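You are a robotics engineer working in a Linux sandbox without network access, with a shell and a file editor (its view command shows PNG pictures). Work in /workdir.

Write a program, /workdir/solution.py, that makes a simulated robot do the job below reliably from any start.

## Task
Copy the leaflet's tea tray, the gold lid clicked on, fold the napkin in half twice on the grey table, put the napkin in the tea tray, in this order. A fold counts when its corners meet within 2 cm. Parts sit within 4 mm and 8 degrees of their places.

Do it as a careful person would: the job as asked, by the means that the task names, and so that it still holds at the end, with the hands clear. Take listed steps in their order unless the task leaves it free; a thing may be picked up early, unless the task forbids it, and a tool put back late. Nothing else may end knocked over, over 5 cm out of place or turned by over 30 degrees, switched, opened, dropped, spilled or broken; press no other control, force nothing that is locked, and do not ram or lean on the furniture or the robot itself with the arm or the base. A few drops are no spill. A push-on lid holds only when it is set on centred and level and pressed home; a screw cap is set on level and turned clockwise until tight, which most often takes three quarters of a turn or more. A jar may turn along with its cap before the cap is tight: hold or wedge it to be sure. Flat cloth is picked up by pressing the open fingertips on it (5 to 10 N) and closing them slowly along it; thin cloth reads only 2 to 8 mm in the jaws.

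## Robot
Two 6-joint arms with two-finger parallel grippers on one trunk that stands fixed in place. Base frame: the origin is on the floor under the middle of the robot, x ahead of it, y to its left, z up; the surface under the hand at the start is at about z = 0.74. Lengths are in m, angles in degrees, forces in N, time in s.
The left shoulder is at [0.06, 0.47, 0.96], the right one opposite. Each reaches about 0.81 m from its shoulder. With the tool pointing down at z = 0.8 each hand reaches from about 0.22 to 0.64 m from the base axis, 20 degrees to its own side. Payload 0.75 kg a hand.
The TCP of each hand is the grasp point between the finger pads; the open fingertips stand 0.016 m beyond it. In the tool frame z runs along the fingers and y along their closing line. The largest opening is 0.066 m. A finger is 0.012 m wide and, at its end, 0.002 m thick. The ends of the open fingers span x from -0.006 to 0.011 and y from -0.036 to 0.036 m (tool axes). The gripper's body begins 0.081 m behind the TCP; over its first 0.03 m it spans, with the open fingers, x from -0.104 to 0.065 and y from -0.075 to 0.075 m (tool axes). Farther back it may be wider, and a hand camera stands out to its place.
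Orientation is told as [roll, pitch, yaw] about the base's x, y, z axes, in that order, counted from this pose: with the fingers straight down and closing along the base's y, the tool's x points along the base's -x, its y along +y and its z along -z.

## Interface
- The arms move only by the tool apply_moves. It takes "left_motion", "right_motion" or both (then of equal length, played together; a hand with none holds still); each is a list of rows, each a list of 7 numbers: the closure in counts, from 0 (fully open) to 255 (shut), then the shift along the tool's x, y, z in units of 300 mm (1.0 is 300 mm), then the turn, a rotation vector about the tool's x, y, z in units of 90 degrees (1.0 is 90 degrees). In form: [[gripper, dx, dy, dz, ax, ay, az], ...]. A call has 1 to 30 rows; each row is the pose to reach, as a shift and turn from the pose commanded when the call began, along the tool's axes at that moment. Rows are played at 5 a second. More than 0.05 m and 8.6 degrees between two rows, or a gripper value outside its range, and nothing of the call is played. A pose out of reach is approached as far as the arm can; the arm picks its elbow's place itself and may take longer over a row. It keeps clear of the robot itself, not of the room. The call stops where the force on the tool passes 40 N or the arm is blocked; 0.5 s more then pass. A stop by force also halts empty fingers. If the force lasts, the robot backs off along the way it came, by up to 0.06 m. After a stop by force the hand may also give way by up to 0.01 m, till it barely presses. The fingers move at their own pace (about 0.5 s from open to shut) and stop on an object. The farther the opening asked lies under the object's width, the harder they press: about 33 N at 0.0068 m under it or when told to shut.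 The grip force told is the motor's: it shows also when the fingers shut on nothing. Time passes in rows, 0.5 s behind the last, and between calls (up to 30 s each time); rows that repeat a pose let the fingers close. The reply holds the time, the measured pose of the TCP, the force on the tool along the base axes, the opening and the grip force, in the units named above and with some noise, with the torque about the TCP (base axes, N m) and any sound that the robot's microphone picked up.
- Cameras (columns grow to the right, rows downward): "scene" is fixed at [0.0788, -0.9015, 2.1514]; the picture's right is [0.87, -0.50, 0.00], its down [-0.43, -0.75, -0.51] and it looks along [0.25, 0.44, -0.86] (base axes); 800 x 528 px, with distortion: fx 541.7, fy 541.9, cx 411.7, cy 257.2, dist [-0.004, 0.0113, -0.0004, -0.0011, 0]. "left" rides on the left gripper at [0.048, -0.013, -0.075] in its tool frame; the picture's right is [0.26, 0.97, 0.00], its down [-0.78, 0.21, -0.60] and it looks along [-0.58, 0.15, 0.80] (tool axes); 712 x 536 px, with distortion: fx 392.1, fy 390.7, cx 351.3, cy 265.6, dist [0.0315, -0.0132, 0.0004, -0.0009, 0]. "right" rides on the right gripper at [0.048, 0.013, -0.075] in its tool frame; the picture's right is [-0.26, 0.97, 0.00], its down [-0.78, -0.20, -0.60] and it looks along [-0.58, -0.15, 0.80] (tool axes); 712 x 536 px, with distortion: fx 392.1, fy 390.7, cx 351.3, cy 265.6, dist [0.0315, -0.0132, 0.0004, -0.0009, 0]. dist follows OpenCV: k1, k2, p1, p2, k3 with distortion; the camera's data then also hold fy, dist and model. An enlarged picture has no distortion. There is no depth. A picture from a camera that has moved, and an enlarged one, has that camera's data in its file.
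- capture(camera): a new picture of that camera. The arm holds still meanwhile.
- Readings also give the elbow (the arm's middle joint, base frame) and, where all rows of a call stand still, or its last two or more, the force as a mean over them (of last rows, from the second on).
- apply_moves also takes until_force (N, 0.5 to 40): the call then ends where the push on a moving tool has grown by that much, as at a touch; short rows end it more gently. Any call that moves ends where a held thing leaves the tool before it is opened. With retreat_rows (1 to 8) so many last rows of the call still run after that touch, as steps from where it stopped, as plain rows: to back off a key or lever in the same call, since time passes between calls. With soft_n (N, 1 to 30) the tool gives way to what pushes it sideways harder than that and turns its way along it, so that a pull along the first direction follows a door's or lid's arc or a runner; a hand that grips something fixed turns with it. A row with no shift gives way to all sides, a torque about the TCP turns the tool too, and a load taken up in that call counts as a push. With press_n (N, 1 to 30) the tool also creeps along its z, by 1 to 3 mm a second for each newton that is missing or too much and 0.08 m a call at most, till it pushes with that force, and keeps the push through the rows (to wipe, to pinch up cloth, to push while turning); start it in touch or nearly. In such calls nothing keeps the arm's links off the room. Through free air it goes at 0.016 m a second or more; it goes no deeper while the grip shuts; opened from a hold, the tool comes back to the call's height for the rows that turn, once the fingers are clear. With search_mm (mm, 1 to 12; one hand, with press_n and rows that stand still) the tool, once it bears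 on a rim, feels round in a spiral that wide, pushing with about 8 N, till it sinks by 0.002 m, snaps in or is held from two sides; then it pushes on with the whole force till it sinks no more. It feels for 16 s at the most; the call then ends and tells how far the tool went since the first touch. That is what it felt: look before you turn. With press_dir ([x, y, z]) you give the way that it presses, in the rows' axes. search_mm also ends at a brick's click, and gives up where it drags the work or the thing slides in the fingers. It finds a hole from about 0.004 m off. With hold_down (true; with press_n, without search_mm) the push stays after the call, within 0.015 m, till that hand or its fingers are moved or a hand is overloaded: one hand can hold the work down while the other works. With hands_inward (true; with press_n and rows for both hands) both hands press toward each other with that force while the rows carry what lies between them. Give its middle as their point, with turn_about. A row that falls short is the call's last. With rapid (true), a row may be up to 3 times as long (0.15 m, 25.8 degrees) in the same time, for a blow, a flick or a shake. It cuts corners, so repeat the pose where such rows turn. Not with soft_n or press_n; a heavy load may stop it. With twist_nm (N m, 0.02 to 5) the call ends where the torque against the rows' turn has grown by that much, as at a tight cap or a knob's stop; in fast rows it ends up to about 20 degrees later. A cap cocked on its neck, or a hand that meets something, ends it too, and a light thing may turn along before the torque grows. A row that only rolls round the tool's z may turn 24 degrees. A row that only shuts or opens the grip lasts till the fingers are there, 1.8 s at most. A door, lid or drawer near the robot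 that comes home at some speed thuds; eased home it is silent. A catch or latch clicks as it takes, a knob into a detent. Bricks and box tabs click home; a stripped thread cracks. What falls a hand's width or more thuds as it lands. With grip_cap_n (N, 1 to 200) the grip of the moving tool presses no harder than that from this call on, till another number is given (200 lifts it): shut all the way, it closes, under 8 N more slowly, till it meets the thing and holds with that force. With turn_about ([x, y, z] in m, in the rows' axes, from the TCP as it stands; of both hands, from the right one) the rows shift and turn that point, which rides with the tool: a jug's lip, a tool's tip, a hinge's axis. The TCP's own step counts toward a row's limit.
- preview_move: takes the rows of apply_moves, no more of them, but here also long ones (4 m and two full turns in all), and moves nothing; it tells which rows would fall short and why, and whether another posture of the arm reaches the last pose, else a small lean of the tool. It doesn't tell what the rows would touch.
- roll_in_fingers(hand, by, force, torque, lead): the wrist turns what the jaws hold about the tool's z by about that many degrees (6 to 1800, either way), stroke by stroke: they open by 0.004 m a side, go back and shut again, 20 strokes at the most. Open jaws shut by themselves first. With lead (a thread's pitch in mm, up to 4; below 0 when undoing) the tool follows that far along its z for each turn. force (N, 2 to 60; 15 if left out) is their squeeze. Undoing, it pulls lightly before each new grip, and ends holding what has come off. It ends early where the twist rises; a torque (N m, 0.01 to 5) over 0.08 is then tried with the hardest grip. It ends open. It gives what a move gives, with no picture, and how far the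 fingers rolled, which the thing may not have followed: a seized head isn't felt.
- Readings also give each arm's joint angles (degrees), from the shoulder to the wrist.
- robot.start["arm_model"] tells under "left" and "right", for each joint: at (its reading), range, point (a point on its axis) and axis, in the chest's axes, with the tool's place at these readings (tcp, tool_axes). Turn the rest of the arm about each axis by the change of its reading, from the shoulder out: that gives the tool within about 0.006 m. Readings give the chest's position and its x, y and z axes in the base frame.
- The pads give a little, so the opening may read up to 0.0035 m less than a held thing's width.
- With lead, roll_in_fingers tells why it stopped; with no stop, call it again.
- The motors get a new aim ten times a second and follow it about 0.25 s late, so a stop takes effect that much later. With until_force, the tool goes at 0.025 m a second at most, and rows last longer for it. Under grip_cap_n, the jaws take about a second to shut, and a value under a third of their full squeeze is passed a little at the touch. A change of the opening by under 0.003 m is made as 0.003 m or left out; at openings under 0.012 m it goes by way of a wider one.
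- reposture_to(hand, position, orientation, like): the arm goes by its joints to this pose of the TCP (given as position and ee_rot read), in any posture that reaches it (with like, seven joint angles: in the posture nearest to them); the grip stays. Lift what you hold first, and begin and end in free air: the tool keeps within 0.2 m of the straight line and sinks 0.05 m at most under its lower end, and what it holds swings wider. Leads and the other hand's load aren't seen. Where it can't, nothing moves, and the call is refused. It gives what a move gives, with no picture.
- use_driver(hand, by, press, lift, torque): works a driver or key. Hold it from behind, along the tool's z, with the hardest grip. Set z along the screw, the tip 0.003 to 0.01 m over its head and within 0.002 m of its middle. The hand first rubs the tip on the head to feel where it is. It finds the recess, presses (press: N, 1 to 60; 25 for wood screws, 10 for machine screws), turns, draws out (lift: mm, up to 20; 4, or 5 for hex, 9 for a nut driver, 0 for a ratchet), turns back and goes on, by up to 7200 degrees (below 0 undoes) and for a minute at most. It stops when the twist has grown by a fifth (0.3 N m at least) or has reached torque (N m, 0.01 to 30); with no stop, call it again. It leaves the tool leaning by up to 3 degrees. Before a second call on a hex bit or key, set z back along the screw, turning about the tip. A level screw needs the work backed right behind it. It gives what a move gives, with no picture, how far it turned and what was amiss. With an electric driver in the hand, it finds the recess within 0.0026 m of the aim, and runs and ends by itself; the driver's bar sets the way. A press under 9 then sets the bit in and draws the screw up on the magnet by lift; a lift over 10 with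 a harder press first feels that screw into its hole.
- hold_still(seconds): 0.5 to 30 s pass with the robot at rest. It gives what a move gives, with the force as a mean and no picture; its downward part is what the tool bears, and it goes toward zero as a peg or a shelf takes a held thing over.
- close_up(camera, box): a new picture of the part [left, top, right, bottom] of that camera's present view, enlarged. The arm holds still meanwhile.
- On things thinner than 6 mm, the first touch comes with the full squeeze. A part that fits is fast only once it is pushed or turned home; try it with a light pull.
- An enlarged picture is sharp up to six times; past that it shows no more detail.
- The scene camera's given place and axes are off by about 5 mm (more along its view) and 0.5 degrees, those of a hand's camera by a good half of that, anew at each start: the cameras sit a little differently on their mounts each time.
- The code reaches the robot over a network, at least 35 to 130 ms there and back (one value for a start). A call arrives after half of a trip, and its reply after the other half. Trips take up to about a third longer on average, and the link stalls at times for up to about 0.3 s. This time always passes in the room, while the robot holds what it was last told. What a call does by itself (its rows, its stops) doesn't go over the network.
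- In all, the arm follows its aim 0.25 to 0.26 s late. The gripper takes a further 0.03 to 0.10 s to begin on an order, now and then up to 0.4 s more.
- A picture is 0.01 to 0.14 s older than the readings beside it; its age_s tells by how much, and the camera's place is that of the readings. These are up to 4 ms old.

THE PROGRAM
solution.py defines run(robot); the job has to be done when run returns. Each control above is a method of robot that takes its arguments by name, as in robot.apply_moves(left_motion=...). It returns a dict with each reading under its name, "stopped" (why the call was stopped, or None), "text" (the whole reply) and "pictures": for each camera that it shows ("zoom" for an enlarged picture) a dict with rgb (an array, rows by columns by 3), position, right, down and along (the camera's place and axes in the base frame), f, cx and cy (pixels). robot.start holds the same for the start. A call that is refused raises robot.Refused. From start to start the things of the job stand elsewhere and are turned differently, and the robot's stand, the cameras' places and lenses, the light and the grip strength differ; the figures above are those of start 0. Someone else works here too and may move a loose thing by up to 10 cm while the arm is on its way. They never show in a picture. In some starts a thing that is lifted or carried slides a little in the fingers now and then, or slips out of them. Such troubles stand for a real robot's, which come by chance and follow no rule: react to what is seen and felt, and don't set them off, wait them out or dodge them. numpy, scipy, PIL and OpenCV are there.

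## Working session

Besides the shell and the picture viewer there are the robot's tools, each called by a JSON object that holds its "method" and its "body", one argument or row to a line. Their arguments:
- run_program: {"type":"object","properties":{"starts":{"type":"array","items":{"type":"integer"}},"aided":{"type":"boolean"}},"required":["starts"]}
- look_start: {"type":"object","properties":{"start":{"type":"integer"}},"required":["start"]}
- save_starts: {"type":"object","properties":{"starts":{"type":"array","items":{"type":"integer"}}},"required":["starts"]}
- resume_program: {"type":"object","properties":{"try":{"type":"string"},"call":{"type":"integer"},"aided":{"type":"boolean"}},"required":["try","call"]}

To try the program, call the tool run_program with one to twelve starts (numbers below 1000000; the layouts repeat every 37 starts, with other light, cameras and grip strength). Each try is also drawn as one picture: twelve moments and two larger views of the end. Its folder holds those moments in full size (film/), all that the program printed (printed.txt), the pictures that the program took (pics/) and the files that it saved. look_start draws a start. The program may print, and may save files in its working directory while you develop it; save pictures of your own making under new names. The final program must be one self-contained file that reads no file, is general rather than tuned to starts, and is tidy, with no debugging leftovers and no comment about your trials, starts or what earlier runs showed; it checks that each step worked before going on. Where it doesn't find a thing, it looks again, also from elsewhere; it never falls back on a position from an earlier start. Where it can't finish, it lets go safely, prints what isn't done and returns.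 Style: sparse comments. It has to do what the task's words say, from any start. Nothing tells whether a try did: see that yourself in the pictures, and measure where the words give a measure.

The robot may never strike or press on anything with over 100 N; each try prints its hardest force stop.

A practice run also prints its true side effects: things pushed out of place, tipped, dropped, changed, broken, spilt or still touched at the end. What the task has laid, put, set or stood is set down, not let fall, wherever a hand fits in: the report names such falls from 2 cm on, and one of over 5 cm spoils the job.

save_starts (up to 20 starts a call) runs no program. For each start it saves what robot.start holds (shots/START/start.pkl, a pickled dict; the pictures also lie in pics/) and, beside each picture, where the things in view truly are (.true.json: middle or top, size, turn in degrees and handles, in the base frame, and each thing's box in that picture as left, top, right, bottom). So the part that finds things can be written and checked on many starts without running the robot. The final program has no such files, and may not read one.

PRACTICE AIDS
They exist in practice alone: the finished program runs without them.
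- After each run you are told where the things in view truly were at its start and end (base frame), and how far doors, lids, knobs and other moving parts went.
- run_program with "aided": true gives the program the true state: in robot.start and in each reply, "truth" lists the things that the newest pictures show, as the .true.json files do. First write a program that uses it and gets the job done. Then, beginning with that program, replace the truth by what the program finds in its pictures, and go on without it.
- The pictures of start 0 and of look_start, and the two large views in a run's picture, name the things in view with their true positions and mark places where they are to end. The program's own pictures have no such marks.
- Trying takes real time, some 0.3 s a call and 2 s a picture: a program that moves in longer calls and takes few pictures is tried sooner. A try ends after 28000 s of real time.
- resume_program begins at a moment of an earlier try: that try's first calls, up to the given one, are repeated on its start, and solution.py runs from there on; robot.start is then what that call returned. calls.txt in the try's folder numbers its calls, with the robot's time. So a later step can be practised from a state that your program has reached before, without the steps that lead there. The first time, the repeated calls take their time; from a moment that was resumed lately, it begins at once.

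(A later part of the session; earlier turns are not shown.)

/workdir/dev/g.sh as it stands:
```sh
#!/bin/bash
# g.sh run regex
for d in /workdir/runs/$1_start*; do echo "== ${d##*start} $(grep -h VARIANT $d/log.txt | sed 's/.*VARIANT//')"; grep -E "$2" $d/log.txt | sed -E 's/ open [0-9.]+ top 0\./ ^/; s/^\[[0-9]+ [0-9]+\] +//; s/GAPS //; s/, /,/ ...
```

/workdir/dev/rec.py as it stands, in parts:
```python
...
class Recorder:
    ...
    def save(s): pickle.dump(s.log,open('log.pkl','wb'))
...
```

```bash
cd /workdir; dev/g.sh 026 "FOLD 1|2 hang|FOLD 2|PINCH 3|inner|3 pinched|3 half|3 laid|END|STOP|SHORT" 75
```

```text
== 12  speed 0.05 depth 0.034 roll 2.5
FOLD 1 [[3,-8,-1],[4,-9,-1],[-9,-342,0],[-8,-343,0]] ^756
2 hang [[16,-3,-10],[4,4,-2],[29,-35,-11],[17,-28,-3]] ^927
FOLD 2 [[21,5,0],[7,8,0],[34,-15,0],[20,-12,0]] ^765
PINCH 3 right tips [429,-46,743] open 0.0049 F [-1.4,-5.1,9] roll 2.2
inner moved [ 3.3 -4.8]
3 pinched [[20,10,0],[6,8,0],[35,-8,0],[21,-10,0]] ^783
3 half [[24,13,0],[6,8,0],[39,-6,0],[21,-11,0]] ^815
3 laid [[24,14,0],[9,8,0],[36,-5,0],[21,-11,0]] ^786
END [[24,14,0],[8,7,0],[37,-5,0],[21,-12,0]] ^77
== 123  speed 0.03 depth 0.045 roll 4.0
FOLD 1 [[2,-8,-1],[6,-8,0],[-10,-344,-1],[-6,-344,0]] ^754
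call 66 STOPPED stopped in row 8 (left hand): the held thing left the tool;
2 hang [[14,-2,-8],[0,1,-6],[18,-38,-3],[4,-35,-1]] ^922
FOLD 2 [[13,3,-1],[-5,13,1],[23,-13,-3],[5,-3,-1]] ^782
PINCH 3 right tips [404,-34,743] open 0.0034 F [-1.4,-5.8,7.9] roll 3.5
inner moved [ 4.9 -7. ]
3 pinched [[12,8,-1],[-7,14,0],[25,-8,-1],[6,-2,0]] ^777
3 half [[11,8,-2],[-7,13,1],[24,-7,-3],[6,-2,0]] ^803
3 laid [[22,15,-2],[-1,13,0],[28,1,-3],[5,-1,-1]] ^782
END [[23,13,1],[0,13,0],[28,-1,0],[5,-1,-1]] ^772
== 160  speed 0.014 depth 0.034 roll 4.0
FOLD 1 [[1,-8,-1],[4,-8,-1],[-11,-344,0],[-8,-344,0]] ^755
2 hang [[4,-3,5],[10,8,-14],[6,-41,13],[12,-30,-6]] ^922
FOLD 2 [[-2,-20,0],[11,56,0],[2,-82,0],[15,-6,0]] ^769
PINCH 3 right tips [408,-51,743] open 0.0029 F [-1.8,-5.1,7.9] roll 3.7
inner moved [ 3.4 -6.8]
3 pinched [[-1,-16,0],[10,51,0],[3,-72,0],[14,-5,0]] ^781
3 half [[2,-11,0],[13,34,0],[4,-49,0],[15,-4,0]] ^806
3 laid [[9,0,0],[13,30,0],[11,-31,0],[15,-1,0]] ^792
END [[9,0,0],[13,30,0],[11,-32,0],[15,-2,0]] ^776
== 197  speed 0.03 depth 0.034 roll 0.0
FOLD 1 [[2,-7,-1],[5,-8,0],[-12,-343,-1],[-9,-344,0]] ^755
2 hang [[4,-6,2],[-8,5,1],[5,-23,-6],[-7,-12,-7]] ^918
FOLD 2 [[5,-8,0],[-10,8,1],[14,-19,-1],[-1,-3,0]] ^768
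PINCH 3 right tips [405,-41,743] open 0.004 F [-2.1,-5,8.3] roll -0.5
inner moved [ 2.8 -6.1]
3 pinched [[8,-2,-1],[-10,8,0],[17,-13,-2],[-1,-3,-1]] ^77
3 half [[11,4,-1],[-10,8,0],[19,-6,-2],[-2,-2,-1]] ^796
3 laid [[15,11,-1],[-8,3,1],[21,7,-2],[-2,-1,0]] ^784
END [[15,10,-1],[-8,3,1],[22,6,-2],[-1,-1,0]] ^779
== 234  speed 0.05 depth 0.034 roll 4.0
FOLD 1 [[2,-9,-1],[7,-9,0],[-6,-344,-1],[-1,-344,0]] ^756
2 hang [[10,0,-7],[1,-1,-12],[14,-32,3],[5,-33,-2]] ^921
FOLD 2 [[15,1,0],[-6,18,1],[27,-19,-1],[6,-2,0]] ^775
PINCH 3 right tips [408,-50,743] open 0.0036 F [-1.7,-5.1,9.1] roll 3.5
inner moved [ 3.6 -5.7]
3 pinched [[26,21,0],[-7,17,0],[40,3,0],[7,-1,0]] ^775
3 half [[40,51,0],[-8,17,0],[55,33,0],[7,-1,0]] ^793
3 laid [[53,70,-15],[-3,18,0],[63,51,-16],[7,-1,-1]] ^777
END [[52,70,-18],[-3,18,0],[62,51,-19],[7,-1,-1]] ^774
== 271  speed 0.014 depth 0.034 roll 0.0
FOLD 1 [[5,-8,0],[5,-8,0],[-13,-343,0],[-13,-343,0]] ^755
2 hang [[7,-2,2],[-7,6,0],[26,-53,-7],[12,-45,-9]] ^918
FOLD 2 [[7,-6,2],[0,18,0],[23,-53,0],[16,-29,-2]] ^765
PINCH 3 right tips [423,-39,743] open 0.0034 F [-2.2,-5.4,7.3] roll -0.3
inner moved [ 3.2 -6.1]
3 pinched [[11,0,0],[-4,42,0],[35,-42,0],[20,0,0]] ^77
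3 half [[13,3,0],[-3,44,1],[36,-40,-1],[20,1,0]] ^799
3 laid [[22,9,0],[2,9,1],[36,-3,-1],[16,-3,0]] ^775
END [[22,9,0],[2,9,1],[36,-4,-1],[16,-4,0]] ^774
== 308  speed 0.05 depth 0.04 roll 4.0
FOLD 1 [[5,-8,0],[6,-9,0],[-8,-343,0],[-7,-344,0]] ^755
2 hang [[11,-1,-6],[6,0,-13],[10,-30,5],[5,-29,-2]] ^922
FOLD 2 [[12,2,-1],[3,19,0],[14,-17,-2],[5,0,-1]] ^774
PINCH 3 right tips [412,-41,744] open 0.0079 F [-3.2,-5.6,10.1] roll 3.6
inner moved [ 5.6 -6.1]
3 pinched [[12,7,-1],[3,18,0],[15,-12,-2],[6,-1,-1]] ^775
3 half [[11,8,-1],[3,18,0],[14,-11,-2],[6,-1,-1]] ^794
3 laid [[13,15,-1],[4,18,0],[15,-3,-2],[6,0,-1]] ^779
END [[13,15,-1],[4,18,0],[15,-4,-2],[6,-1,-1]] ^779
== 345  speed 0.08 depth 0.045 roll 4.0
FOLD 1 [[6,-10,0],[6,-9,-1],[-4,-344,1],[-4,-343,0]] ^757
2 hang [[20,-6,-7],[1,0,-11],[11,-16,3],[-8,-10,-1]] ^922
FOLD 2 [[17,1,1],[7,30,0],[9,-29,0],[-1,0,-1]] ^766
PINCH 3 right tips [416,-34,744] open 0.0083 F [-3.2,-6.2,8.1] roll 3.8
inner moved [ 5.1 -5.6]
3 pinched [[18,6,1],[4,30,0],[13,-24,0],[-1,0,-1]] ^77
3 half [[22,18,1],[6,28,0],[10,-10,0],[-6,0,-1]] ^802
3 laid [[27,12,1],[11,20,0],[8,-5,0],[-8,3,-1]] ^781
END [[28,12,1],[12,20,0],[8,-5,0],[-8,3,-1]] ^777
== 49  speed 0.05 depth 0.04 roll 2.5
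FOLD 1 [[4,-9,-1],[2,-9,-1],[-5,-343,0],[-7,-343,0]] ^756
call 64 STOPPED stopped in row 5 (right hand): the held thing left the tool
2 hang [[20,-4,-2],[7,3,0],[9,-45,-7],[-4,-38,-5]] ^92
FOLD 2 [[16,-4,1],[1,5,0],[23,-9,0],[8,0,-1]] ^772
PINCH 3 right tips [413,-25,749] open 0.0117 F [-2.6,-7.2,10.6] roll 2.4
inner moved [ 4.8 -2.4]
3 pinched [[17,-2,1],[1,5,0],[24,-7,0],[8,0,-1]] ^774
3 half [[18,3,1],[1,5,0],[25,-1,0],[8,1,-1]] ^791
3 laid [[22,16,1],[2,3,0],[26,13,0],[6,0,-1]] ^774
END [[23,18,1],[2,2,0],[27,16,0],[6,0,-1]] ^774
== 86  speed 0.08 depth 0.045 roll 2.5
FOLD 1 [[3,-8,-1],[5,-9,-1],[-9,-343,0],[-7,-344,0]] ^755
2 hang [[20,0,-7],[-1,7,-6],[16,-36,-4],[-5,-29,-3]] ^917
FOLD 2 [[18,2,1],[3,13,0],[13,-11,0],[-2,0,-1]] ^772
PINCH 3 right tips [418,-35,743] open 0.0092 F [-2.6,-5,7.8] roll 2
inner moved [ 3.7 -4.9]
3 pinched [[19,2,0],[2,13,0],[15,-12,0],[-2,-1,0]] ^778
3 half [[19,1,0],[3,14,0],[14,-14,0],[-2,-1,0]] ^803
3 laid [[20,-1,1],[5,10,0],[12,-11,0],[-3,0,-1]] ^78
END [[25,7,1],[6,9,0],[17,-1,0],[-2,1,-1]] ^777
```

```bash
cd /workdir && ls -lt dev/t_*.py | awk '{print $8,$9}'; for r in 012 013 014 015 016 017 018 019 020 021 022 023 024; do d=$(ls -d runs/${r}_start* | head -1); echo "=== $r $(ls -d runs/${r}_start* | wc -l) $(stat -c %y $d/log.txt | cut -c12-16)"; grep -hE "VARIANT" runs/${r}_start*/log.txt | head -3 | cut -c1-150; done
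```

```text
12:27 dev/t_t.py
12:05 dev/t_s.py
11:46 dev/t_r.py
11:27 dev/t_q.py
11:08 dev/t_p.py
10:49 dev/t_n.py
10:20 dev/t_m1.py
10:20 dev/t_m.py
09:29 dev/t_u.py
09:04 dev/t_e.py
08:49 dev/t_z.py
08:25 dev/t_mid.py
08:16 dev/t_fold.py
08:07 dev/t_pinch.py
07:43 dev/t_tray.py
07:15 dev/t_data.py
07:11 dev/t_cl.py
07:07 dev/t_ctl.py
=== 012 4 08:13
=== 013 4 08:21
=== 014 4 08:35
=== 015 0 
=== 016 7 08:58
=== 017 8 09:23
=== 018 8 09:44
=== 019 8 10:02
=== 020 8 10:31
=== 021 8 11:02
=== 022 10 11:21
=== 023 8 11:37
[15 27] VARIANT F 14 lean 0 in 0.026 nin 0.012 step 0.01 slack 0.03 depth 0.028 lift 0.055
[17 33] VARIANT F 14 lean 0 in 0.026 nin 0.012 step 0.01 slack 0.045 depth 0.04 lift 0.055
[21 42] VARIANT F 9 lean 6 in 0.042 nin 0.012 step 0.0052 slack 0.03 depth 0.028 lift 0.055
=== 024 8 11:56
[15 28] VARIANT lean 25 nin 0.012 in 0.014 sweep 0.03 0.03 depth 0.012 roll 0
[17 34] VARIANT lean 33 nin 0.009 in 0.014 sweep 0.024 0.03 depth 0.012 roll 20
[21 45] VARIANT lean 25 nin 0.012 in 0.02 sweep 0.03 0.02 depth 0.012 roll 20ls: cannot access 'runs/015_start*': No such file or directory
ls: cannot access 'runs/015_start*': No such file or directory
stat: cannot statx '/log.txt': No such file or directory
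grep: runs/015_start*/log.txt: No such file or directory
```

```bash
cd /workdir && cat dev/t_e.py | cut -c1-240 | head -60; grep -hE "PINCH" runs/01[4-9]_start*/log.txt | sed -E 's/^\[[0-9]+ [0-9]+\] +//' | cut -c1-150 | head -70
```

```text
def main(robot):
    b=prepare(robot); N=Napkin(b); R,L=b.right,b.left
    rng=np.random.default_rng(int(abs(robot.start['left_position'][0]*1e4+robot.start['right_position'][1]*1e7))+1)
    c=N.survey([(.45,.1),(.45,-.1)]).corners(); LOG('corners',(c*1000).round().tolist()); nap(robot,'truth')
    u=unit(c[1]+c[2]-c[0]-c[3]); v=np.array([-u[1],u[0]]); hd=np.degrees(np.arctan2(u[1],u[0]))
    arms=[R,L]; S={R:1,L:-1}; C={R:c[0],L:c[3]}; E={}
    AX={a:hand_axes(hd+S[a]*90,12) for a in arms}
    b.park(L); b.park(R)
    for a in arms: a.open_to(.066); b.travel(a,(at(C[a]+.02*u+S[a]*.01*v,.80)-AX[a]@PINCH,AX[a])); a.resync()
    for k in range(8):
        if k: go(arms,[{a:(at(tips(a),.80),AX[a]) for a in arms},{a:(at(C[a]+.02*u+S[a]*.01*v,.80),AX[a]) for a in arms}],.025)
        for a in arms:
            f=N.see_corner(a,C[a],-u-S[a]*v); LOG('corner close',f is not None and ((f-C[a])*1000).round())
            if f is not None: C[a]=f
            E[a]=C[a]+S[a]*.02*v
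        op,roll,force,sh=(rng.choice([.024,.03,.036,.042]),rng.choice([1,3,5.]),rng.choice([4,7,10.]),rng.choice([-.5,0,.5])) if k<4 else (.03,2.5,7.,rng.choice([0,.5]))
        T=pinch3(robot,E,AX,u,-.004,roll,op,float(force),sh,peek=k==0)
        kk=own(robot); ok=min(a.read('opening') for a in arms)>.001
        if k>=3 and ok and (kk is None or (kk[:,2]>.79).sum()==2): break
        put_back(arms,{a:E[a] for a in arms},AX,u,-.012)
    else: return
    half=norm(T[L]-T[R])/2; y0=.125
    go(arms,[{a:(at(T[a],.74+.12),AX[a]) for a in arms}],.015)
    zlay(robot,N,arms,{R:-half,L:half},{a:hand_axes(S[a]*90,12) for a in arms},np.array([.295,y0]),np.array([1.,0]),.012,'fold 1')
    b.park(L); b.park(R); zoom_at(robot,(.39,y0,.75),.17)
    c=N.survey([(.39,y0-.08)]).corners(); LOG('corners',(c*1000).round().tolist())
    for k in range(4):
        op,roll,force,sh=rng.choice([.03,.036,.042,.05]),rng.choice([3,5.,7]),rng.choice([4,7,10.]),rng.choice([0,.5])
        v=unit(c[2]+c[3]-c[0]-c[1]); u=np.array([v[1],-v[0]]); hd=np.degrees(np.arctan2(u[1],u[0]))
        AX={L:hand_axes(hd,35),R:hand_axes(hd,5)}
        b.park(L); R.open_to(.066); b.travel(R,(at((c[0]+c[1])/2+.01*v-.03*u,.89)-hand_axes(hd,0)@PINCH,hand_axes(hd,0))); R.resync()
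        c[:2]=corners_from(N,R,c[:2],c.mean(0)); LOG('end',(c[:2]*1000).round().tolist())
        w=unit(c[1]-c[0]); E={L:c[0]+.02*w,R:c[1]-.025*w}
        for a in arms: a.open_to(op); b.travel(a,(at(E[a]+.015*v,.79)-AX[a]@PINCH,AX[a])); a.resync()
        L.look(); LOG('TWO LAYERS'); gaps(robot,'before')
        T=pinch3(robot,E,AX,v,-.005,roll,op,float(force),sh,peek=k==0); kk=own(robot)
        if kk is None or ((kk[:,2]>.77).sum()==2 and min(a.read('opening') for a in arms)>.001): break
        put_back(arms,E,AX,v,-.012)
        go(arms,[{a:(at(tips(a),.84),AX[a]) for a in arms}],.02)
    else: return
    g=.012; half=norm(T[L]-T[R])/2; m=(T[L]+T[R])/2; O=np.array([.31,.03]); hang=LEN-g
    stops=[]
    for t,z in ((0,.17),(0,hang-.03),(.25,hang+.02),(.5,hang+.02),(.75,hang+.02),(1,hang+.02)):
        r=about_z(-np.pi/2*t); mm=m+(O-m)*(t*.5+.5*z/hang)
        stops.append({a:tilted(a,at(mm,.74+z)+r@at(T[a]-m,0),r@AX[a],(r@at(v,0))[:2]) for a in arms})
    go(arms,stops,.015)
    zlay(robot,N,arms,{R:-half,L:half},{L:hand_axes(-90,35),R:hand_axes(-90,5)},O,np.array([1.,0]),g,'fold 2')
    b.park(R); b.park(L); zoom_at(robot,(.39,.03,.75),.12); N.survey([(.39,.03)]); gaps(robot,'end'); nap(robot,'end')
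PINCH right e -4 roll 1.0 op 36 F 10 sh -0.5 | tips d 13 z 742 roll 2.6 | open 0.0 corners [[-25, -22, -51]]
PINCH left e -4 roll 1.0 op 36 F 10 sh -0.5 | tips d 10 z 743 roll 2.9 | open 0.0023 corners [[1, 18, -1]]
PINCH right e -4 roll 1.0 op 36 F 4 sh -0.5 | tips d 7 z 742 roll 2.0 | open 0.0 corners [[-26, -22, -51]]
PINCH left e -4 roll 1.0 op 36 F 4 sh -0.5 | tips d 1 z 743 roll 1.7 | open 0.002 corners [[0, 27, 10]]
PINCH right e -4 roll 3.0 op 30 F 7 sh 0.5 | tips d 25 z 742 roll 3.5 | open 0.0 corners [[-27, -27, -48]]
PINCH left e -4 roll 3.0 op 30 F 7 sh 0.5 | tips d 26 z 744 roll 3.7 | open 0.0017 corners [[-22, 37, 9]]
PINCH right e -4 roll 1.0 op 36 F 7 sh 0.0 | tips d 21 z 742 roll 1.9 | open 0.0 corners [[-27, -21, -51]]
PINCH left e -4 roll 1.0 op 36 F 7 sh 0.0 | tips d 11 z 743 roll 1.1 | open 0.002 corners [[5, 38, -14]]
PINCH right e -4 roll 2.5 op 30 F 7 sh 0.5 | tips d 26 z 742 roll 3.3 | open 0.0 corners [[-29, -26, -48]]
PINCH left e -4 roll 2.5 op 30 F 7 sh 0.5 | tips d 19 z 743 roll 2.1 | open 0.002 corners [[19, 26, -3]]
PINCH right e -4 roll 2.5 op 30 F 7 sh 0.5 | tips d 18 z 742 roll 2.4 | open 0.0017 corners [[-2, -21, 10]]
PINCH left e -4 roll 2.5 op 30 F 7 sh 0.5 | tips d 26 z 743 roll 3.2 | open 0.002 corners [[22, 41, 8]]
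PINCH left e -5 roll 5.0 op 36 F 4 sh 0.0 | tips d 12 z 745 roll 5.6 | open 0.002 corners [[-2, 13, -11], [-25, -28, -49]]
PINCH right e -5 roll 5.0 op 36 F 4 sh 0.0 | tips d 19 z 742 roll 6.7 | open 0.0017 corners [[-8, 54, -52]]
PINCH left e -5 roll 5.0 op 36 F 10 sh 0.5 | tips d 9 z 744 roll 2.7 | open 0.0017 corners [[-6, 23, 6], [-10, -17, -4]]
PINCH right e -5 roll 5.0 op 36 F 10 sh 0.5 | tips d 25 z 742 roll 5.6 | open 0.0017 corners [[-11, 60, -7]]
PINCH right e -4 roll 1.0 op 42 F 10 sh -0.5 | tips d 14 z 742 roll 3.1 | open 0.0001 corners [[-22, -27, -52]]
PINCH left e -4 roll 1.0 op 42 F 10 sh -0.5 | tips d 12 z 743 roll 3.2 | open 0.0022 corners [[4, 16, -1]]
PINCH right e -4 roll 5.0 op 30 F 10 sh -0.5 | tips d 1 z 742 roll 5.2 | open 0.0008 corners [[-1, -14, 9]]
PINCH left e -4 roll 5.0 op 30 F 10 sh -0.5 | tips d 1 z 743 roll 5.5 | open 0.0 corners [[-5, 14, -50]]
PINCH right e -4 roll 5.0 op 24 F 7 sh 0.0 | tips d 12 z 742 roll 5.5 | open 0.002 corners [[-4, -25, 18]]
PINCH left e -4 roll 5.0 op 24 F 7 sh 0.0 | tips d 7 z 743 roll 4.8 | open 0.0 corners [[-5, 15, -51]]
PINCH right e -4 roll 1.0 op 36 F 7 sh -0.5 | tips d 6 z 742 roll 1.8 | open 0.0021 corners [[-2, -9, 26]]
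PINCH left e -4 roll 1.0 op 36 F 7 sh -0.5 | tips d 4 z 743 roll 2.0 | open 0.002 corners [[0, 19, 1]]
PINCH left e -5 roll 3.0 op 30 F 4 sh 0.0 | tips d -2 z 745 roll 1.2 | open 0.0015 corners [[-2, 14, 18], [-21, -17, -38]]
PINCH right e -5 roll 3.0 op 30 F 4 sh 0.0 | tips d 11 z 742 roll 3.9 | open 0.0021 corners [[-25, 50, -51]]
PINCH left e -5 roll 7.0 op 30 F 10 sh 0.5 | tips d 48 z 742 roll -21.0 | open 0.0 corners [[9, 43, -2]]
PINCH right e -5 roll 7.0 op 30 F 10 sh 0.5 | tips d 17 z 740 roll 3.9 | open 0.0 corners [[34, 55, -10]]
    b.park(L); R.open_to(.066); b.travel(R,(at((c[0]+c[1])/2+.01*v-.03*u,.89)-hand_axes(hd,0)@PINCH,hand_axes(hd,0))); R.resync()
PINCH right e -4 roll 1.0 op 30 F 7 sh 0.5 | tips d 18 z 743 roll 1.5 | open 0.0 corners [[-20, -11, -41]]
PINCH left e -4 roll 1.0 op 30 F 7 sh 0.5 | tips d 17 z 743 roll 1.2 | open 0.0018 corners [[2, 11, -13]]
PINCH right e -4 roll 3.0 op 24 F 10 sh -0.5 | tips d 6 z 743 roll 3.8 | open 0.0018 corners [[-14, -19, 8]]
PINCH left e -4 roll 3.0 op 24 F 10 sh -0.5 | tips d 5 z 743 roll 4.0 | open 0.0018 corners [[2, 21, 10]]
PINCH right e -4 roll 3.0 op 24 F 7 sh 0.5 | tips d 12 z 743 roll 3.0 | open 0.0018 corners [[-14, -23, 13]]
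PINCH left e -4 roll 3.0 op 24 F 7 sh 0.5 | tips d 14 z 743 roll 2.8 | open 0.0 corners [[-46, 17, -41]]
PINCH right e -4 roll 1.0 op 36 F 4 sh 0.5 | tips d 24 z 743 roll 0.8 | open 0.0022 corners [[-24, -16, 2]]
PINCH left e -4 roll 1.0 op 36 F 4 sh 0.5 | tips d 28 z 743 roll 0.8 | open 0.0018 corners [[2, 22, 7]]
PINCH left e -5 roll 7.0 op 42 F 10 sh 0.5 | tips d -5 z 745 roll 2.6 | open 0.0022 corners [[-2, 13, 22], [-24, -34, -51]]
PINCH right e -5 roll 7.0 op 42 F 10 sh 0.5 | tips d 29 z 742 roll 9.5 | open 0.0025 corners [[-56, 33, -48]]
PINCH left e -5 roll 7.0 op 30 F 4 sh 0.5 | tips d 62 z 745 roll 3.6 | open 0.0 corners [[-53, 48, 17]]
PINCH right e -5 roll 7.0 op 30 F 4 sh 0.5 | tips d 23 z 744 roll 8.5 | open 0.0022 corners [[-34, 28, -10]]
PINCH left e -5 roll 3.0 op 50 F 7 sh 0.0 | tips d 13 z 745 roll 2.0 | open 0.0036 corners [[0, 22, 26], [-22, -27, -1]]
PINCH right e -5 roll 3.0 op 50 F 7 sh 0.0 | tips d 19 z 742 roll 3.7 | open 0.0025 corners [[-35, 38, -2]]
PINCH right e -4 roll 1.0 op 42 F 10 sh 0.0 | tips d 21 z 742 roll 1.9 | open 0.0019 corners [[-3, -16, 4]]
PINCH left e -4 roll 1.0 op 42 F 10 sh 0.0 | tips d 19 z 742 roll 1.7 | open 0.0019 corners [[5, 16, 0]]
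PINCH right e -4 roll 1.0 op 42 F 10 sh -0.5 | tips d 8 z 742 roll 2.3 | open 0.0019 corners [[-7, -39, 0]]
PINCH left e -4 roll 1.0 op 42 F 10 sh -0.5 | tips d 6 z 742 roll 2.3 | open 0.0019 corners [[0, 19, -2]]
PINCH right e -4 roll 5.0 op 24 F 7 sh 0.0 | tips d 15 z 742 roll 6.1 | open 0.0 corners [[-47, -47, -66]]
PINCH left e -4 roll 5.0 op 24 F 7 sh 0.0 | tips d 6 z 753 roll 4.7 | open 0.0015 corners [[3, 23, -11]]
PINCH right e -4 roll 1.0 op 36 F 10 sh 0.0 | tips d 16 z 742 roll 2.0 | open 0.0 corners [[-48, -51, -54]]
PINCH left e -4 roll 1.0 op 36 F 10 sh 0.0 | tips d 12 z 748 roll 0.8 | open 0.0 corners [[-12, 15, -65]]
PINCH right e -4 roll 2.5 op 30 F 7 sh 0.0 | tips d 8 z 742 roll 2.4 | open 0.0 corners [[-39, -42, -52]]
PINCH left e -4 roll 2.5 op 30 F 7 sh 0.0 | tips d 11 z 750 roll 2.4 | open 0.0 corners [[-10, 19, -66]]
PINCH right e -4 roll 2.5 op 30 F 7 sh 0.5 | tips d 27 z 742 roll 4.0 | open 0.0 corners [[-43, -57, -49]]
PINCH left e -4 roll 2.5 op 30 F 7 sh 0.5 | tips d 13 z 745 roll -0.6 | open 0.0 corners [[-13, 11, -66]]
PINCH right e -4 roll 2.5 op 30 F 7 sh 0.0 | tips d 11 z 742 roll 3.3 | open 0.0 corners [[-21, -48, -49]]
PINCH left e -4 roll 2.5 op 30 F 7 sh 0.0 | tips d 11 z 751 roll 2.5 | open 0.0 corners [[-10, 14, -68]]
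PINCH right e -4 roll 2.5 op 30 F 7 sh 0.5 | tips d 24 z 742 roll 3.2 | open 0.0 corners [[-32, -52, -47]]
PINCH left e -4 roll 2.5 op 30 F 7 sh 0.5 | tips d 10 z 747 roll 0.4 | open 0.0 corners [[-9, 10, -67]]
PINCH right e -4 roll 1.0 op 30 F 7 sh 0.5 | tips d 21 z 742 roll 1.8 | open 0.0019 corners [[-1, 2, 2]]
PINCH left e -4 roll 1.0 op 30 F 7 sh 0.5 | tips d 25 z 743 roll 1.8 | open 0.0 corners [[-18, 16, -50]]
PINCH right e -4 roll 3.0 op 42 F 4 sh -0.5 | tips d 9 z 743 roll 3.8 | open 0.0022 corners [[-4, -24, -3]]
PINCH left e -4 roll 3.0 op 42 F 4 sh -0.5 | tips d 1 z 743 roll 3.7 | open 0.0022 corners [[4, 16, -1]]
PINCH right e -4 roll 5.0 op 36 F 7 sh 0.5 | tips d 33 z 743 roll 6.0 | open 0.0019 corners [[0, -26, -41]]
PINCH left e -4 roll 5.0 op 36 F 7 sh 0.5 | tips d 30 z 745 roll 5.4 | open 0.0022 corners [[3, 22, 2]]
PINCH right e -4 roll 5.0 op 30 F 7 sh -0.5 | tips d 6 z 742 roll 5.7 | open 0.0103 corners [[6, -11, -19]]
PINCH left e -4 roll 5.0 op 30 F 7 sh -0.5 | tips d 3 z 743 roll 6.0 | open 0.0019 corners [[1, 25, 6]]
PINCH right e -4 roll 2.5 op 30 F 7 sh 0.5 | tips d 24 z 743 roll 2.5 | open 0.0022 corners [[0, -10, -23]]
PINCH left e -4 roll 2.5 op 30 F 7 sh 0.5 | tips d 25 z 743 roll 3.4 | open 0.0019 corners [[10, 30, 6]]
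PINCH right e -4 roll 2.5 op 30 F 7 sh 0.5 | tips d 26 z 743 roll 2.9 | open 0.0026 corners [[7, -5, -19]]
```

```bash
cd /workdir && cat runs/026_start308/log.txt | cut -c1-170 | tail -42; ls runs/026_start308/pics | grep png | tr '\n' ' '
```

```text
[39 69]   pinched GAPS [[299, -8, 0], [300, -8, 0], [-3, -344, 0], [-2, -344, 0]] open 0.91 top 0.757
[43 80]   1 hang [[264, 253, 752], [246, -90, 748], [253, -101, 751], [276, 242, 753]] 0.09 0.919 {}
[43 80]   hang right tips [254.0, -76.0, 905.0] open 0.0022 F [1.2, -0.3, 1.5] roll 0.1
[43 80]   hang left tips [254.0, 232.0, 906.0] open 0.0018 F [-0.3, -1.1, 1.7] roll -0.1
[44 82]   lay rows 8 time 2.6
[45 82]   laid right tips [471.0, -75.0, 755.0] open 0.0022 F [-1.8, -0.7, 0.9] roll 7.9
[45 82] 1 laid GAPS [[5, -8, 0], [5, -9, 0], [-7, -343, 0], [-7, -344, 0]] open 0.5 top 0.768
[50 92] FOLD 1 GAPS [[5, -8, 0], [6, -9, 0], [-8, -343, 0], [-7, -344, 0]] open 0.54 top 0.755
[50 92]    [[330, 254, 741], [322, -89, 741], [328, -98, 741], [335, 246, 741]] 0.54 0.755 {}
[50 92]   view right (0.36, 45, np.float64(0.027303831982049012))
[53 100]   view left (0.42, 30, np.float64(0.03884101525724093))
[55 103] corners [[332.0, -94.0], [496.0, -92.0], [494.0, 244.0], [326.0, 254.0]] unseen 0
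[55 103]   edges -0.0050113531560552795 -0.1747658247083129
[55 103]   side 0.005800772848082655
[55 103] P [array([328.,  80.]), array([474.,  76.])]
[65 131] PINCH right off [1.7 1.1 2.9] roll -0.2 op 0.0068 [0.5, 2.1, 11.9]
[65 131] PINCH left off [ 1.  -2.1  0.5] roll -0.0 op 0.0061 [1.1, -2.1, 13.8]
[66 131]   pinched [[326, 233, 741], [322, -69, 741], [326, -75, 741], [331, 226, 741]] 0.43 0.783 {}
[66 131]   pinched GAPS [[5, -7, 0], [4, -6, 0], [-4, -302, 0], [-5, -301, 0]] open 0.43 top 0.783
[71 141] 2 hang GAPS [[11, -1, -6], [6, 0, -13], [10, -30, 5], [5, -29, -2]] open 0.1 top 0.922
[71 141]    [[317, 198, 756], [327, 168, 761], [333, 168, 748], [328, 197, 750]] 0.1 0.922 {}
[71 141]   hang right tips [331.0, 180.0, 906.0] open 0.0036 F [0.1, 0.4, 2.3] roll 27.8
[71 141]   hang left tips [476.0, 182.0, 907.0] open 0.0018 F [1.0, -0.6, 1.7] roll 0.0
[72 144]   lay rows 8 time 2.4
[73 144]   laid right tips [330.0, -45.0, 757.0] open 0.0032 F [0.0, 0.7, 2.0] roll 0.2
[74 144]   laid left tips [477.0, -46.0, 763.0] open 0.0018 F [5.4, -6.9, -0.3] roll -19.6
[74 144] 2 laid GAPS [[12, 2, 0], [3, 18, 0], [14, -17, -1], [5, -1, -1]] open 0.24 top 0.778
[80 155] FOLD 2 GAPS [[12, 2, -1], [3, 19, 0], [14, -17, -2], [5, 0, -1]] open 0.27 top 0.774
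[80 155]    [[332, 100, 743], [346, 83, 741], [349, 102, 741], [344, 102, 742]] 0.27 0.774 {}
[80 155]   view right (0.42, 45, np.float64(0.023260832376710033))
[82 159] corners [[324.0, -62.0], [492.0, -58.0], [510.0, 74.0], [334.0, 102.0]] unseen 0
[90 171]   pressed right tips [407.0, -59.0, 743.0] open 0.0558 F [-1.2, -0.4, 8.9] roll 3.9
[90 171] 3 pressed GAPS [[12, 2, -1], [3, 19, 0], [14, -17, -2], [5, 0, -1]] open 0.27 top 0.774
[91 174] PINCH 3 right tips [412.0, -41.0, 744.0] open 0.0079 F [-3.2, -5.6, 10.1] roll 3.6
[91 174]   inner moved [ 5.6 -6.1]
[92 174] 3 pinched GAPS [[12, 7, -1], [3, 18, 0], [15, -12, -2], [6, -1, -1]] open 0.26 top 0.775
[96 178]   half right tips [411.0, -52.0, 779.0] open 0.0018 F [3.7, 6.2, -2.3] roll 3.8
[97 178] 3 half GAPS [[11, 8, -1], [3, 18, 0], [14, -11, -2], [6, -1, -1]] open 0.25 top 0.794
[100 183] 3 rim GAPS [[12, 12, -1], [2, 18, 0], [15, -7, -2], [5, -1, -1]] open 0.25 top 0.798
[102 188] 3 laid GAPS [[13, 15, -1], [4, 18, 0], [15, -3, -2], [6, 0, -1]] open 0.28 top 0.779
[107 194] END GAPS [[13, 15, -1], [4, 18, 0], [15, -4, -2], [6, -1, -1]] open 0.28 top 0.779
[107 194]    [[307, -191, 749], [322, -195, 747], [326, -177, 747], [320, -176, 748]] 0.28 0.779 {}
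000_left.png 000_right.png 000_scene.png 005_right.png 007_right.png 010_right.png 012_left.png 015_left.png 019_left.png 021_left.png 025_right.png 029_left.png 031_left.png 035_right.png 038_left.png 049_right.png 054_right.png 057_right.png 063_zoom.png 066_right.png 070_left.png 072_left.png 075_right.png 084_right.png 090_zoom.png 092_right.png 093_left.png 101_zoom.png 103_right.png 106_right.png 112_right.png 115_right.png 119_right.png 120_zoom.png 122_right.png 123_zoom.png 126_right.png 131_right.png 132_zoom.png 
```

```bash
cd /workdir && python - <<'EOF'
from PIL import Image
d='runs/026_start308/pics/'
names=['084_right','090_zoom','092_right','093_left','101_zoom','103_right','120_zoom','123_zoom','132_zoom']
W,H=620,440
im=Image.new('RGB',(3*W,3*H))
for i,n in enumerate(names): im.paste(Image.open(d+n+'.png').convert('RGB').resize((W,H)),(i%3*W,i//3*H))
im.save('dev/n032.jpg',quality=88)
EOF
```

```text
(no output)
```

View /workdir/dev/n032.jpg

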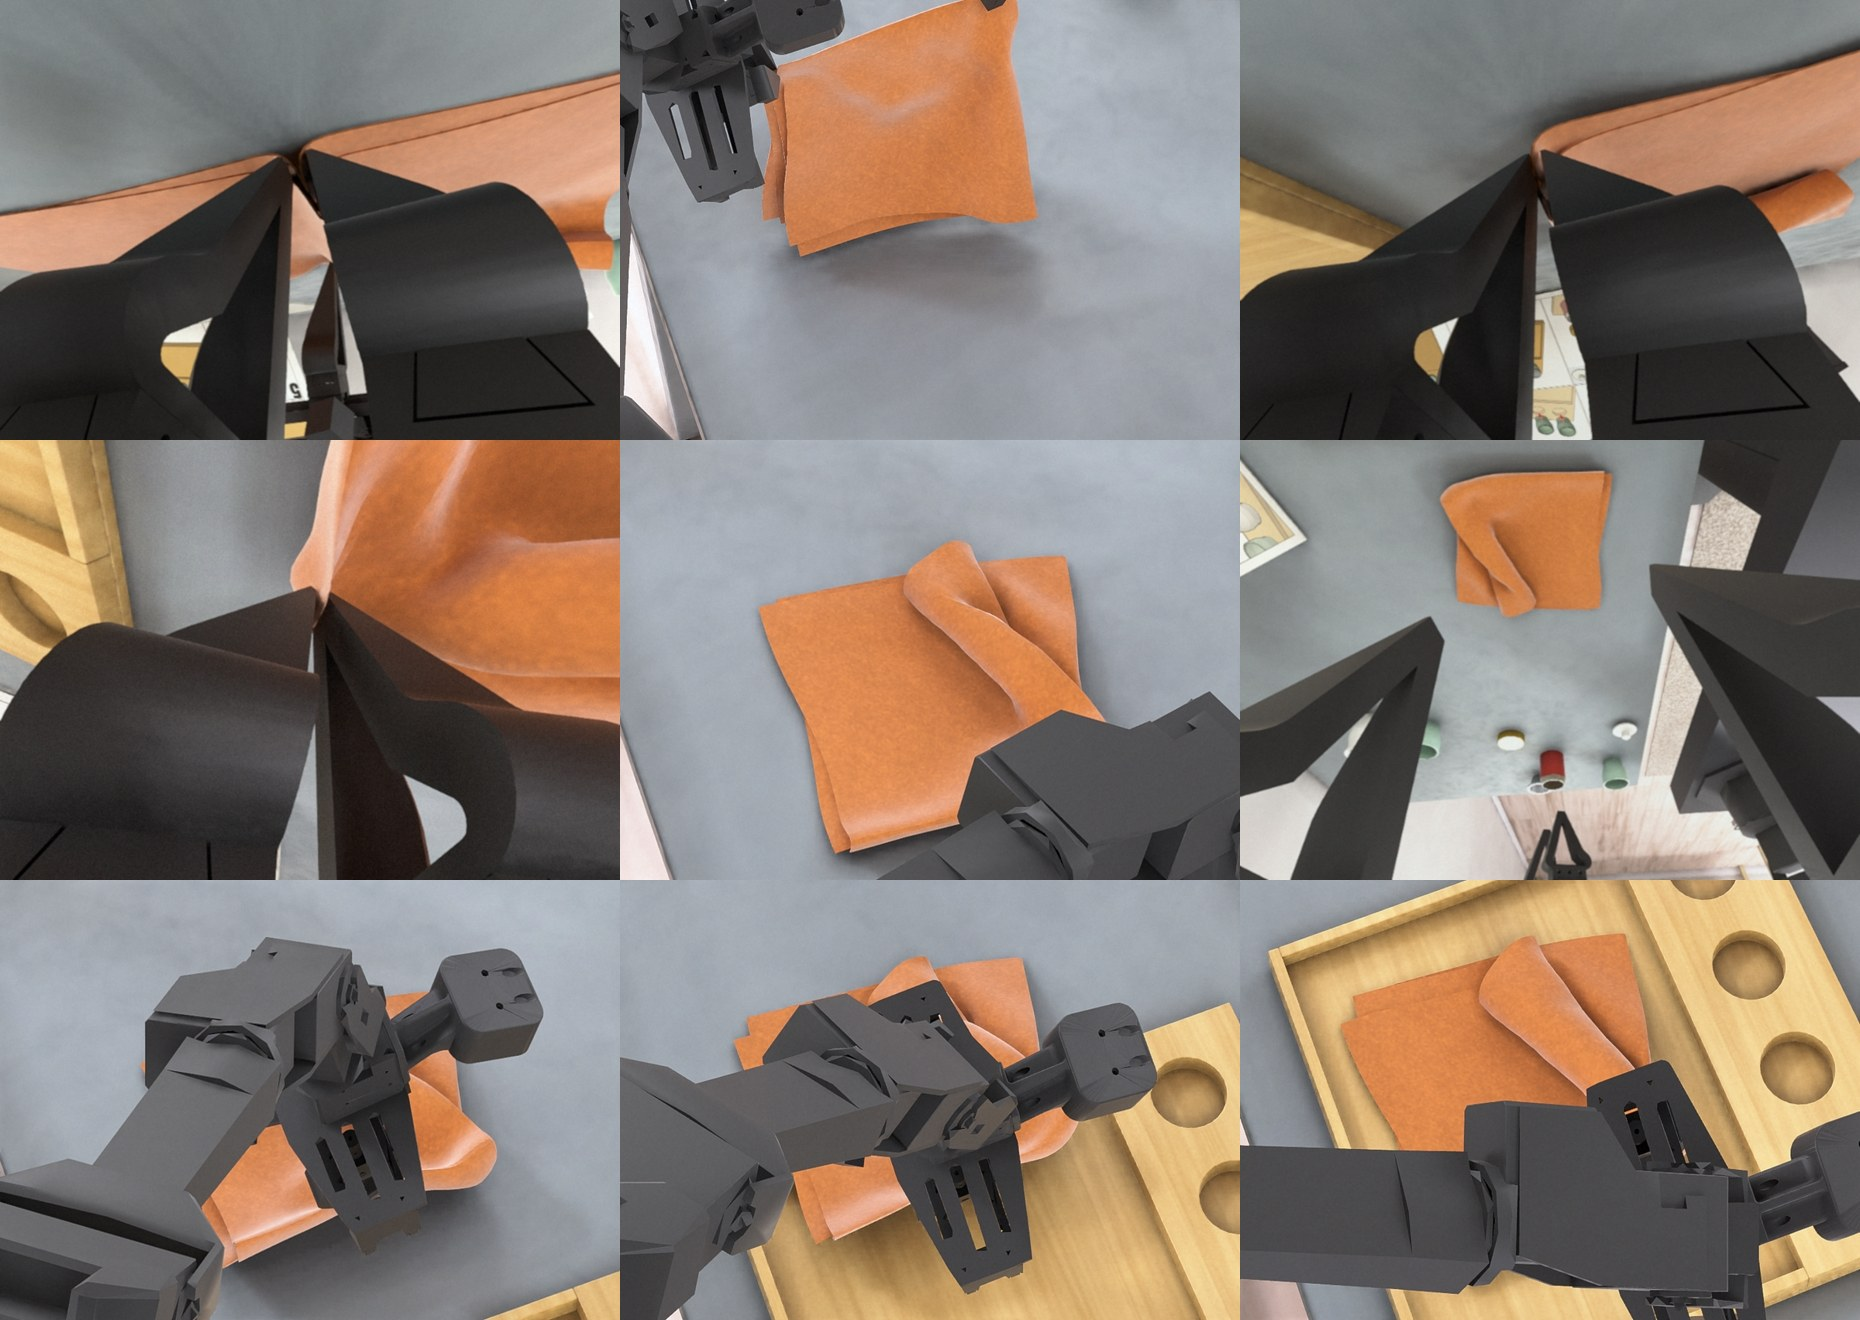

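```bash
cd /workdir && cat > dev/zs.py <<'EOF'
# zs.py out run idx[,idx] [cols width]: the idx-th zoom pictures of every start of a run
import sys,glob
from PIL import Image,ImageDraw
out,run,idx=sys.argv[1:4]; cols=int(sys.argv[4]) if len(sys.argv)>4 else 5; W=int(sys.argv[5]) if len(sys.argv)>5 else 390; H=W*2//3
ims=[]
for i in map(int,idx.split(',')):
    for d in sorted(glob.glob(f'/workdir/runs/{run}_start*')):
        z=sorted(glob.glob(d+'/pics/*_zoom.png'))
        im=Image.open(z[i]).convert('RGB').resize((W,H)) if -len(z)<=i<len(z) else Image.new('RGB',(W,H))
        ImageDraw.Draw(im).text((4,4),d.split('start')[-1]+' #%d'%i,fill=(0,0,255)); ims.append(im)
m=Image.new('RGB',(cols*W,-(-len(ims)//cols)*H))
for i,im in enumerate(ims): m.paste(im,(i%cols*W,i//cols*H))
m.save(out,quality=88)
EOF
python dev/zs.py dev/n033.jpg 026 1,2; dev/g.sh 026 "laid (left|right) tips" | grep -v "^laid right tips .47"
```

```text
== 12  speed 0.05 depth 0.034 roll 2.5
laid right tips [335,-47,759] open 0.002 F [1,1.8,2.4] roll 0
laid left tips [480,-47,761] open 0.0017 F [4.1,-5.8,-1.7] roll -20.7
== 123  speed 0.03 depth 0.045 roll 4.0
laid right tips [323,-47,757] open 0.0027 F [-0.1,-1,0.4] roll 0.2
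laid left tips [468,-46,761] open 0.0018 F [3.8,-4.6,-0.7] roll -17.7
== 160  speed 0.014 depth 0.034 roll 4.0
laid right tips [323,-46,758] open 0.0018 F [-0.1,0.4,1.3] roll 0.2
laid left tips [468,-45,758] open 0.0018 F [6.4,-9,-2] roll -17.8
== 197  speed 0.03 depth 0.034 roll 0.0
laid right tips [469,-77,754] open 0.0019 F [-5.9,-3.3,2.3] roll 7.8
laid right tips [321,-45,757] open 0.0015 F [0.1,-0.1,0.8] roll 0
laid left tips [469,-45,762] open 0.0019 F [-5.6,7.8,2.5] roll -16.7
== 234  speed 0.05 depth 0.034 roll 4.0
laid right tips [325,-46,757] open 0.0024 F [1.5,0.9,0.7] roll 0.2
laid left tips [472,-46,763] open 0.0017 F [3.8,-4.7,0.1] roll -18.7
== 271  speed 0.014 depth 0.034 roll 0.0
laid right tips [329,-45,756] open 0.0022 F [0.1,-0.2,1.1] roll 0.3
laid left tips [472,-44,761] open 0.0017 F [-4.9,4.8,1.6] roll -18.4
== 308  speed 0.05 depth 0.04 roll 4.0
laid right tips [330,-45,757] open 0.0032 F [0,0.7,2] roll 0.2
laid left tips [477,-46,763] open 0.0018 F [5.4,-6.9,-0.3] roll -19.6
== 345  speed 0.08 depth 0.045 roll 4.0
laid right tips [469,-72,755] open 0.0021 F [-5.2,-4.1,2.7] roll 7.9
laid right tips [329,-46,757] open 0.0025 F [0.4,1.2,0.7] roll -0.1
laid left tips [472,-47,759] open 0.0016 F [6.5,-8.8,-1.8] roll -18.7
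== 49  speed 0.05 depth 0.04 roll 2.5
laid right tips [469,-72,761] open 0.0022 F [-5.8,-3.5,0.7] roll 7.9
laid right tips [327,-46,766] open 0.0015 F [1.8,5.5,-3.1] roll -0
laid left tips [467,-45,761] open 0.0022 F [-6.6,6.9,2] roll -16.7
== 86  speed 0.08 depth 0.045 roll 2.5
laid right tips [328,-46,754] open 0.002 F [1.6,2.4,-0.8] roll -0.4
laid left tips [471,-45,759] open 0.0017 F [-1.6,2.4,-0.2] roll -18.6
```

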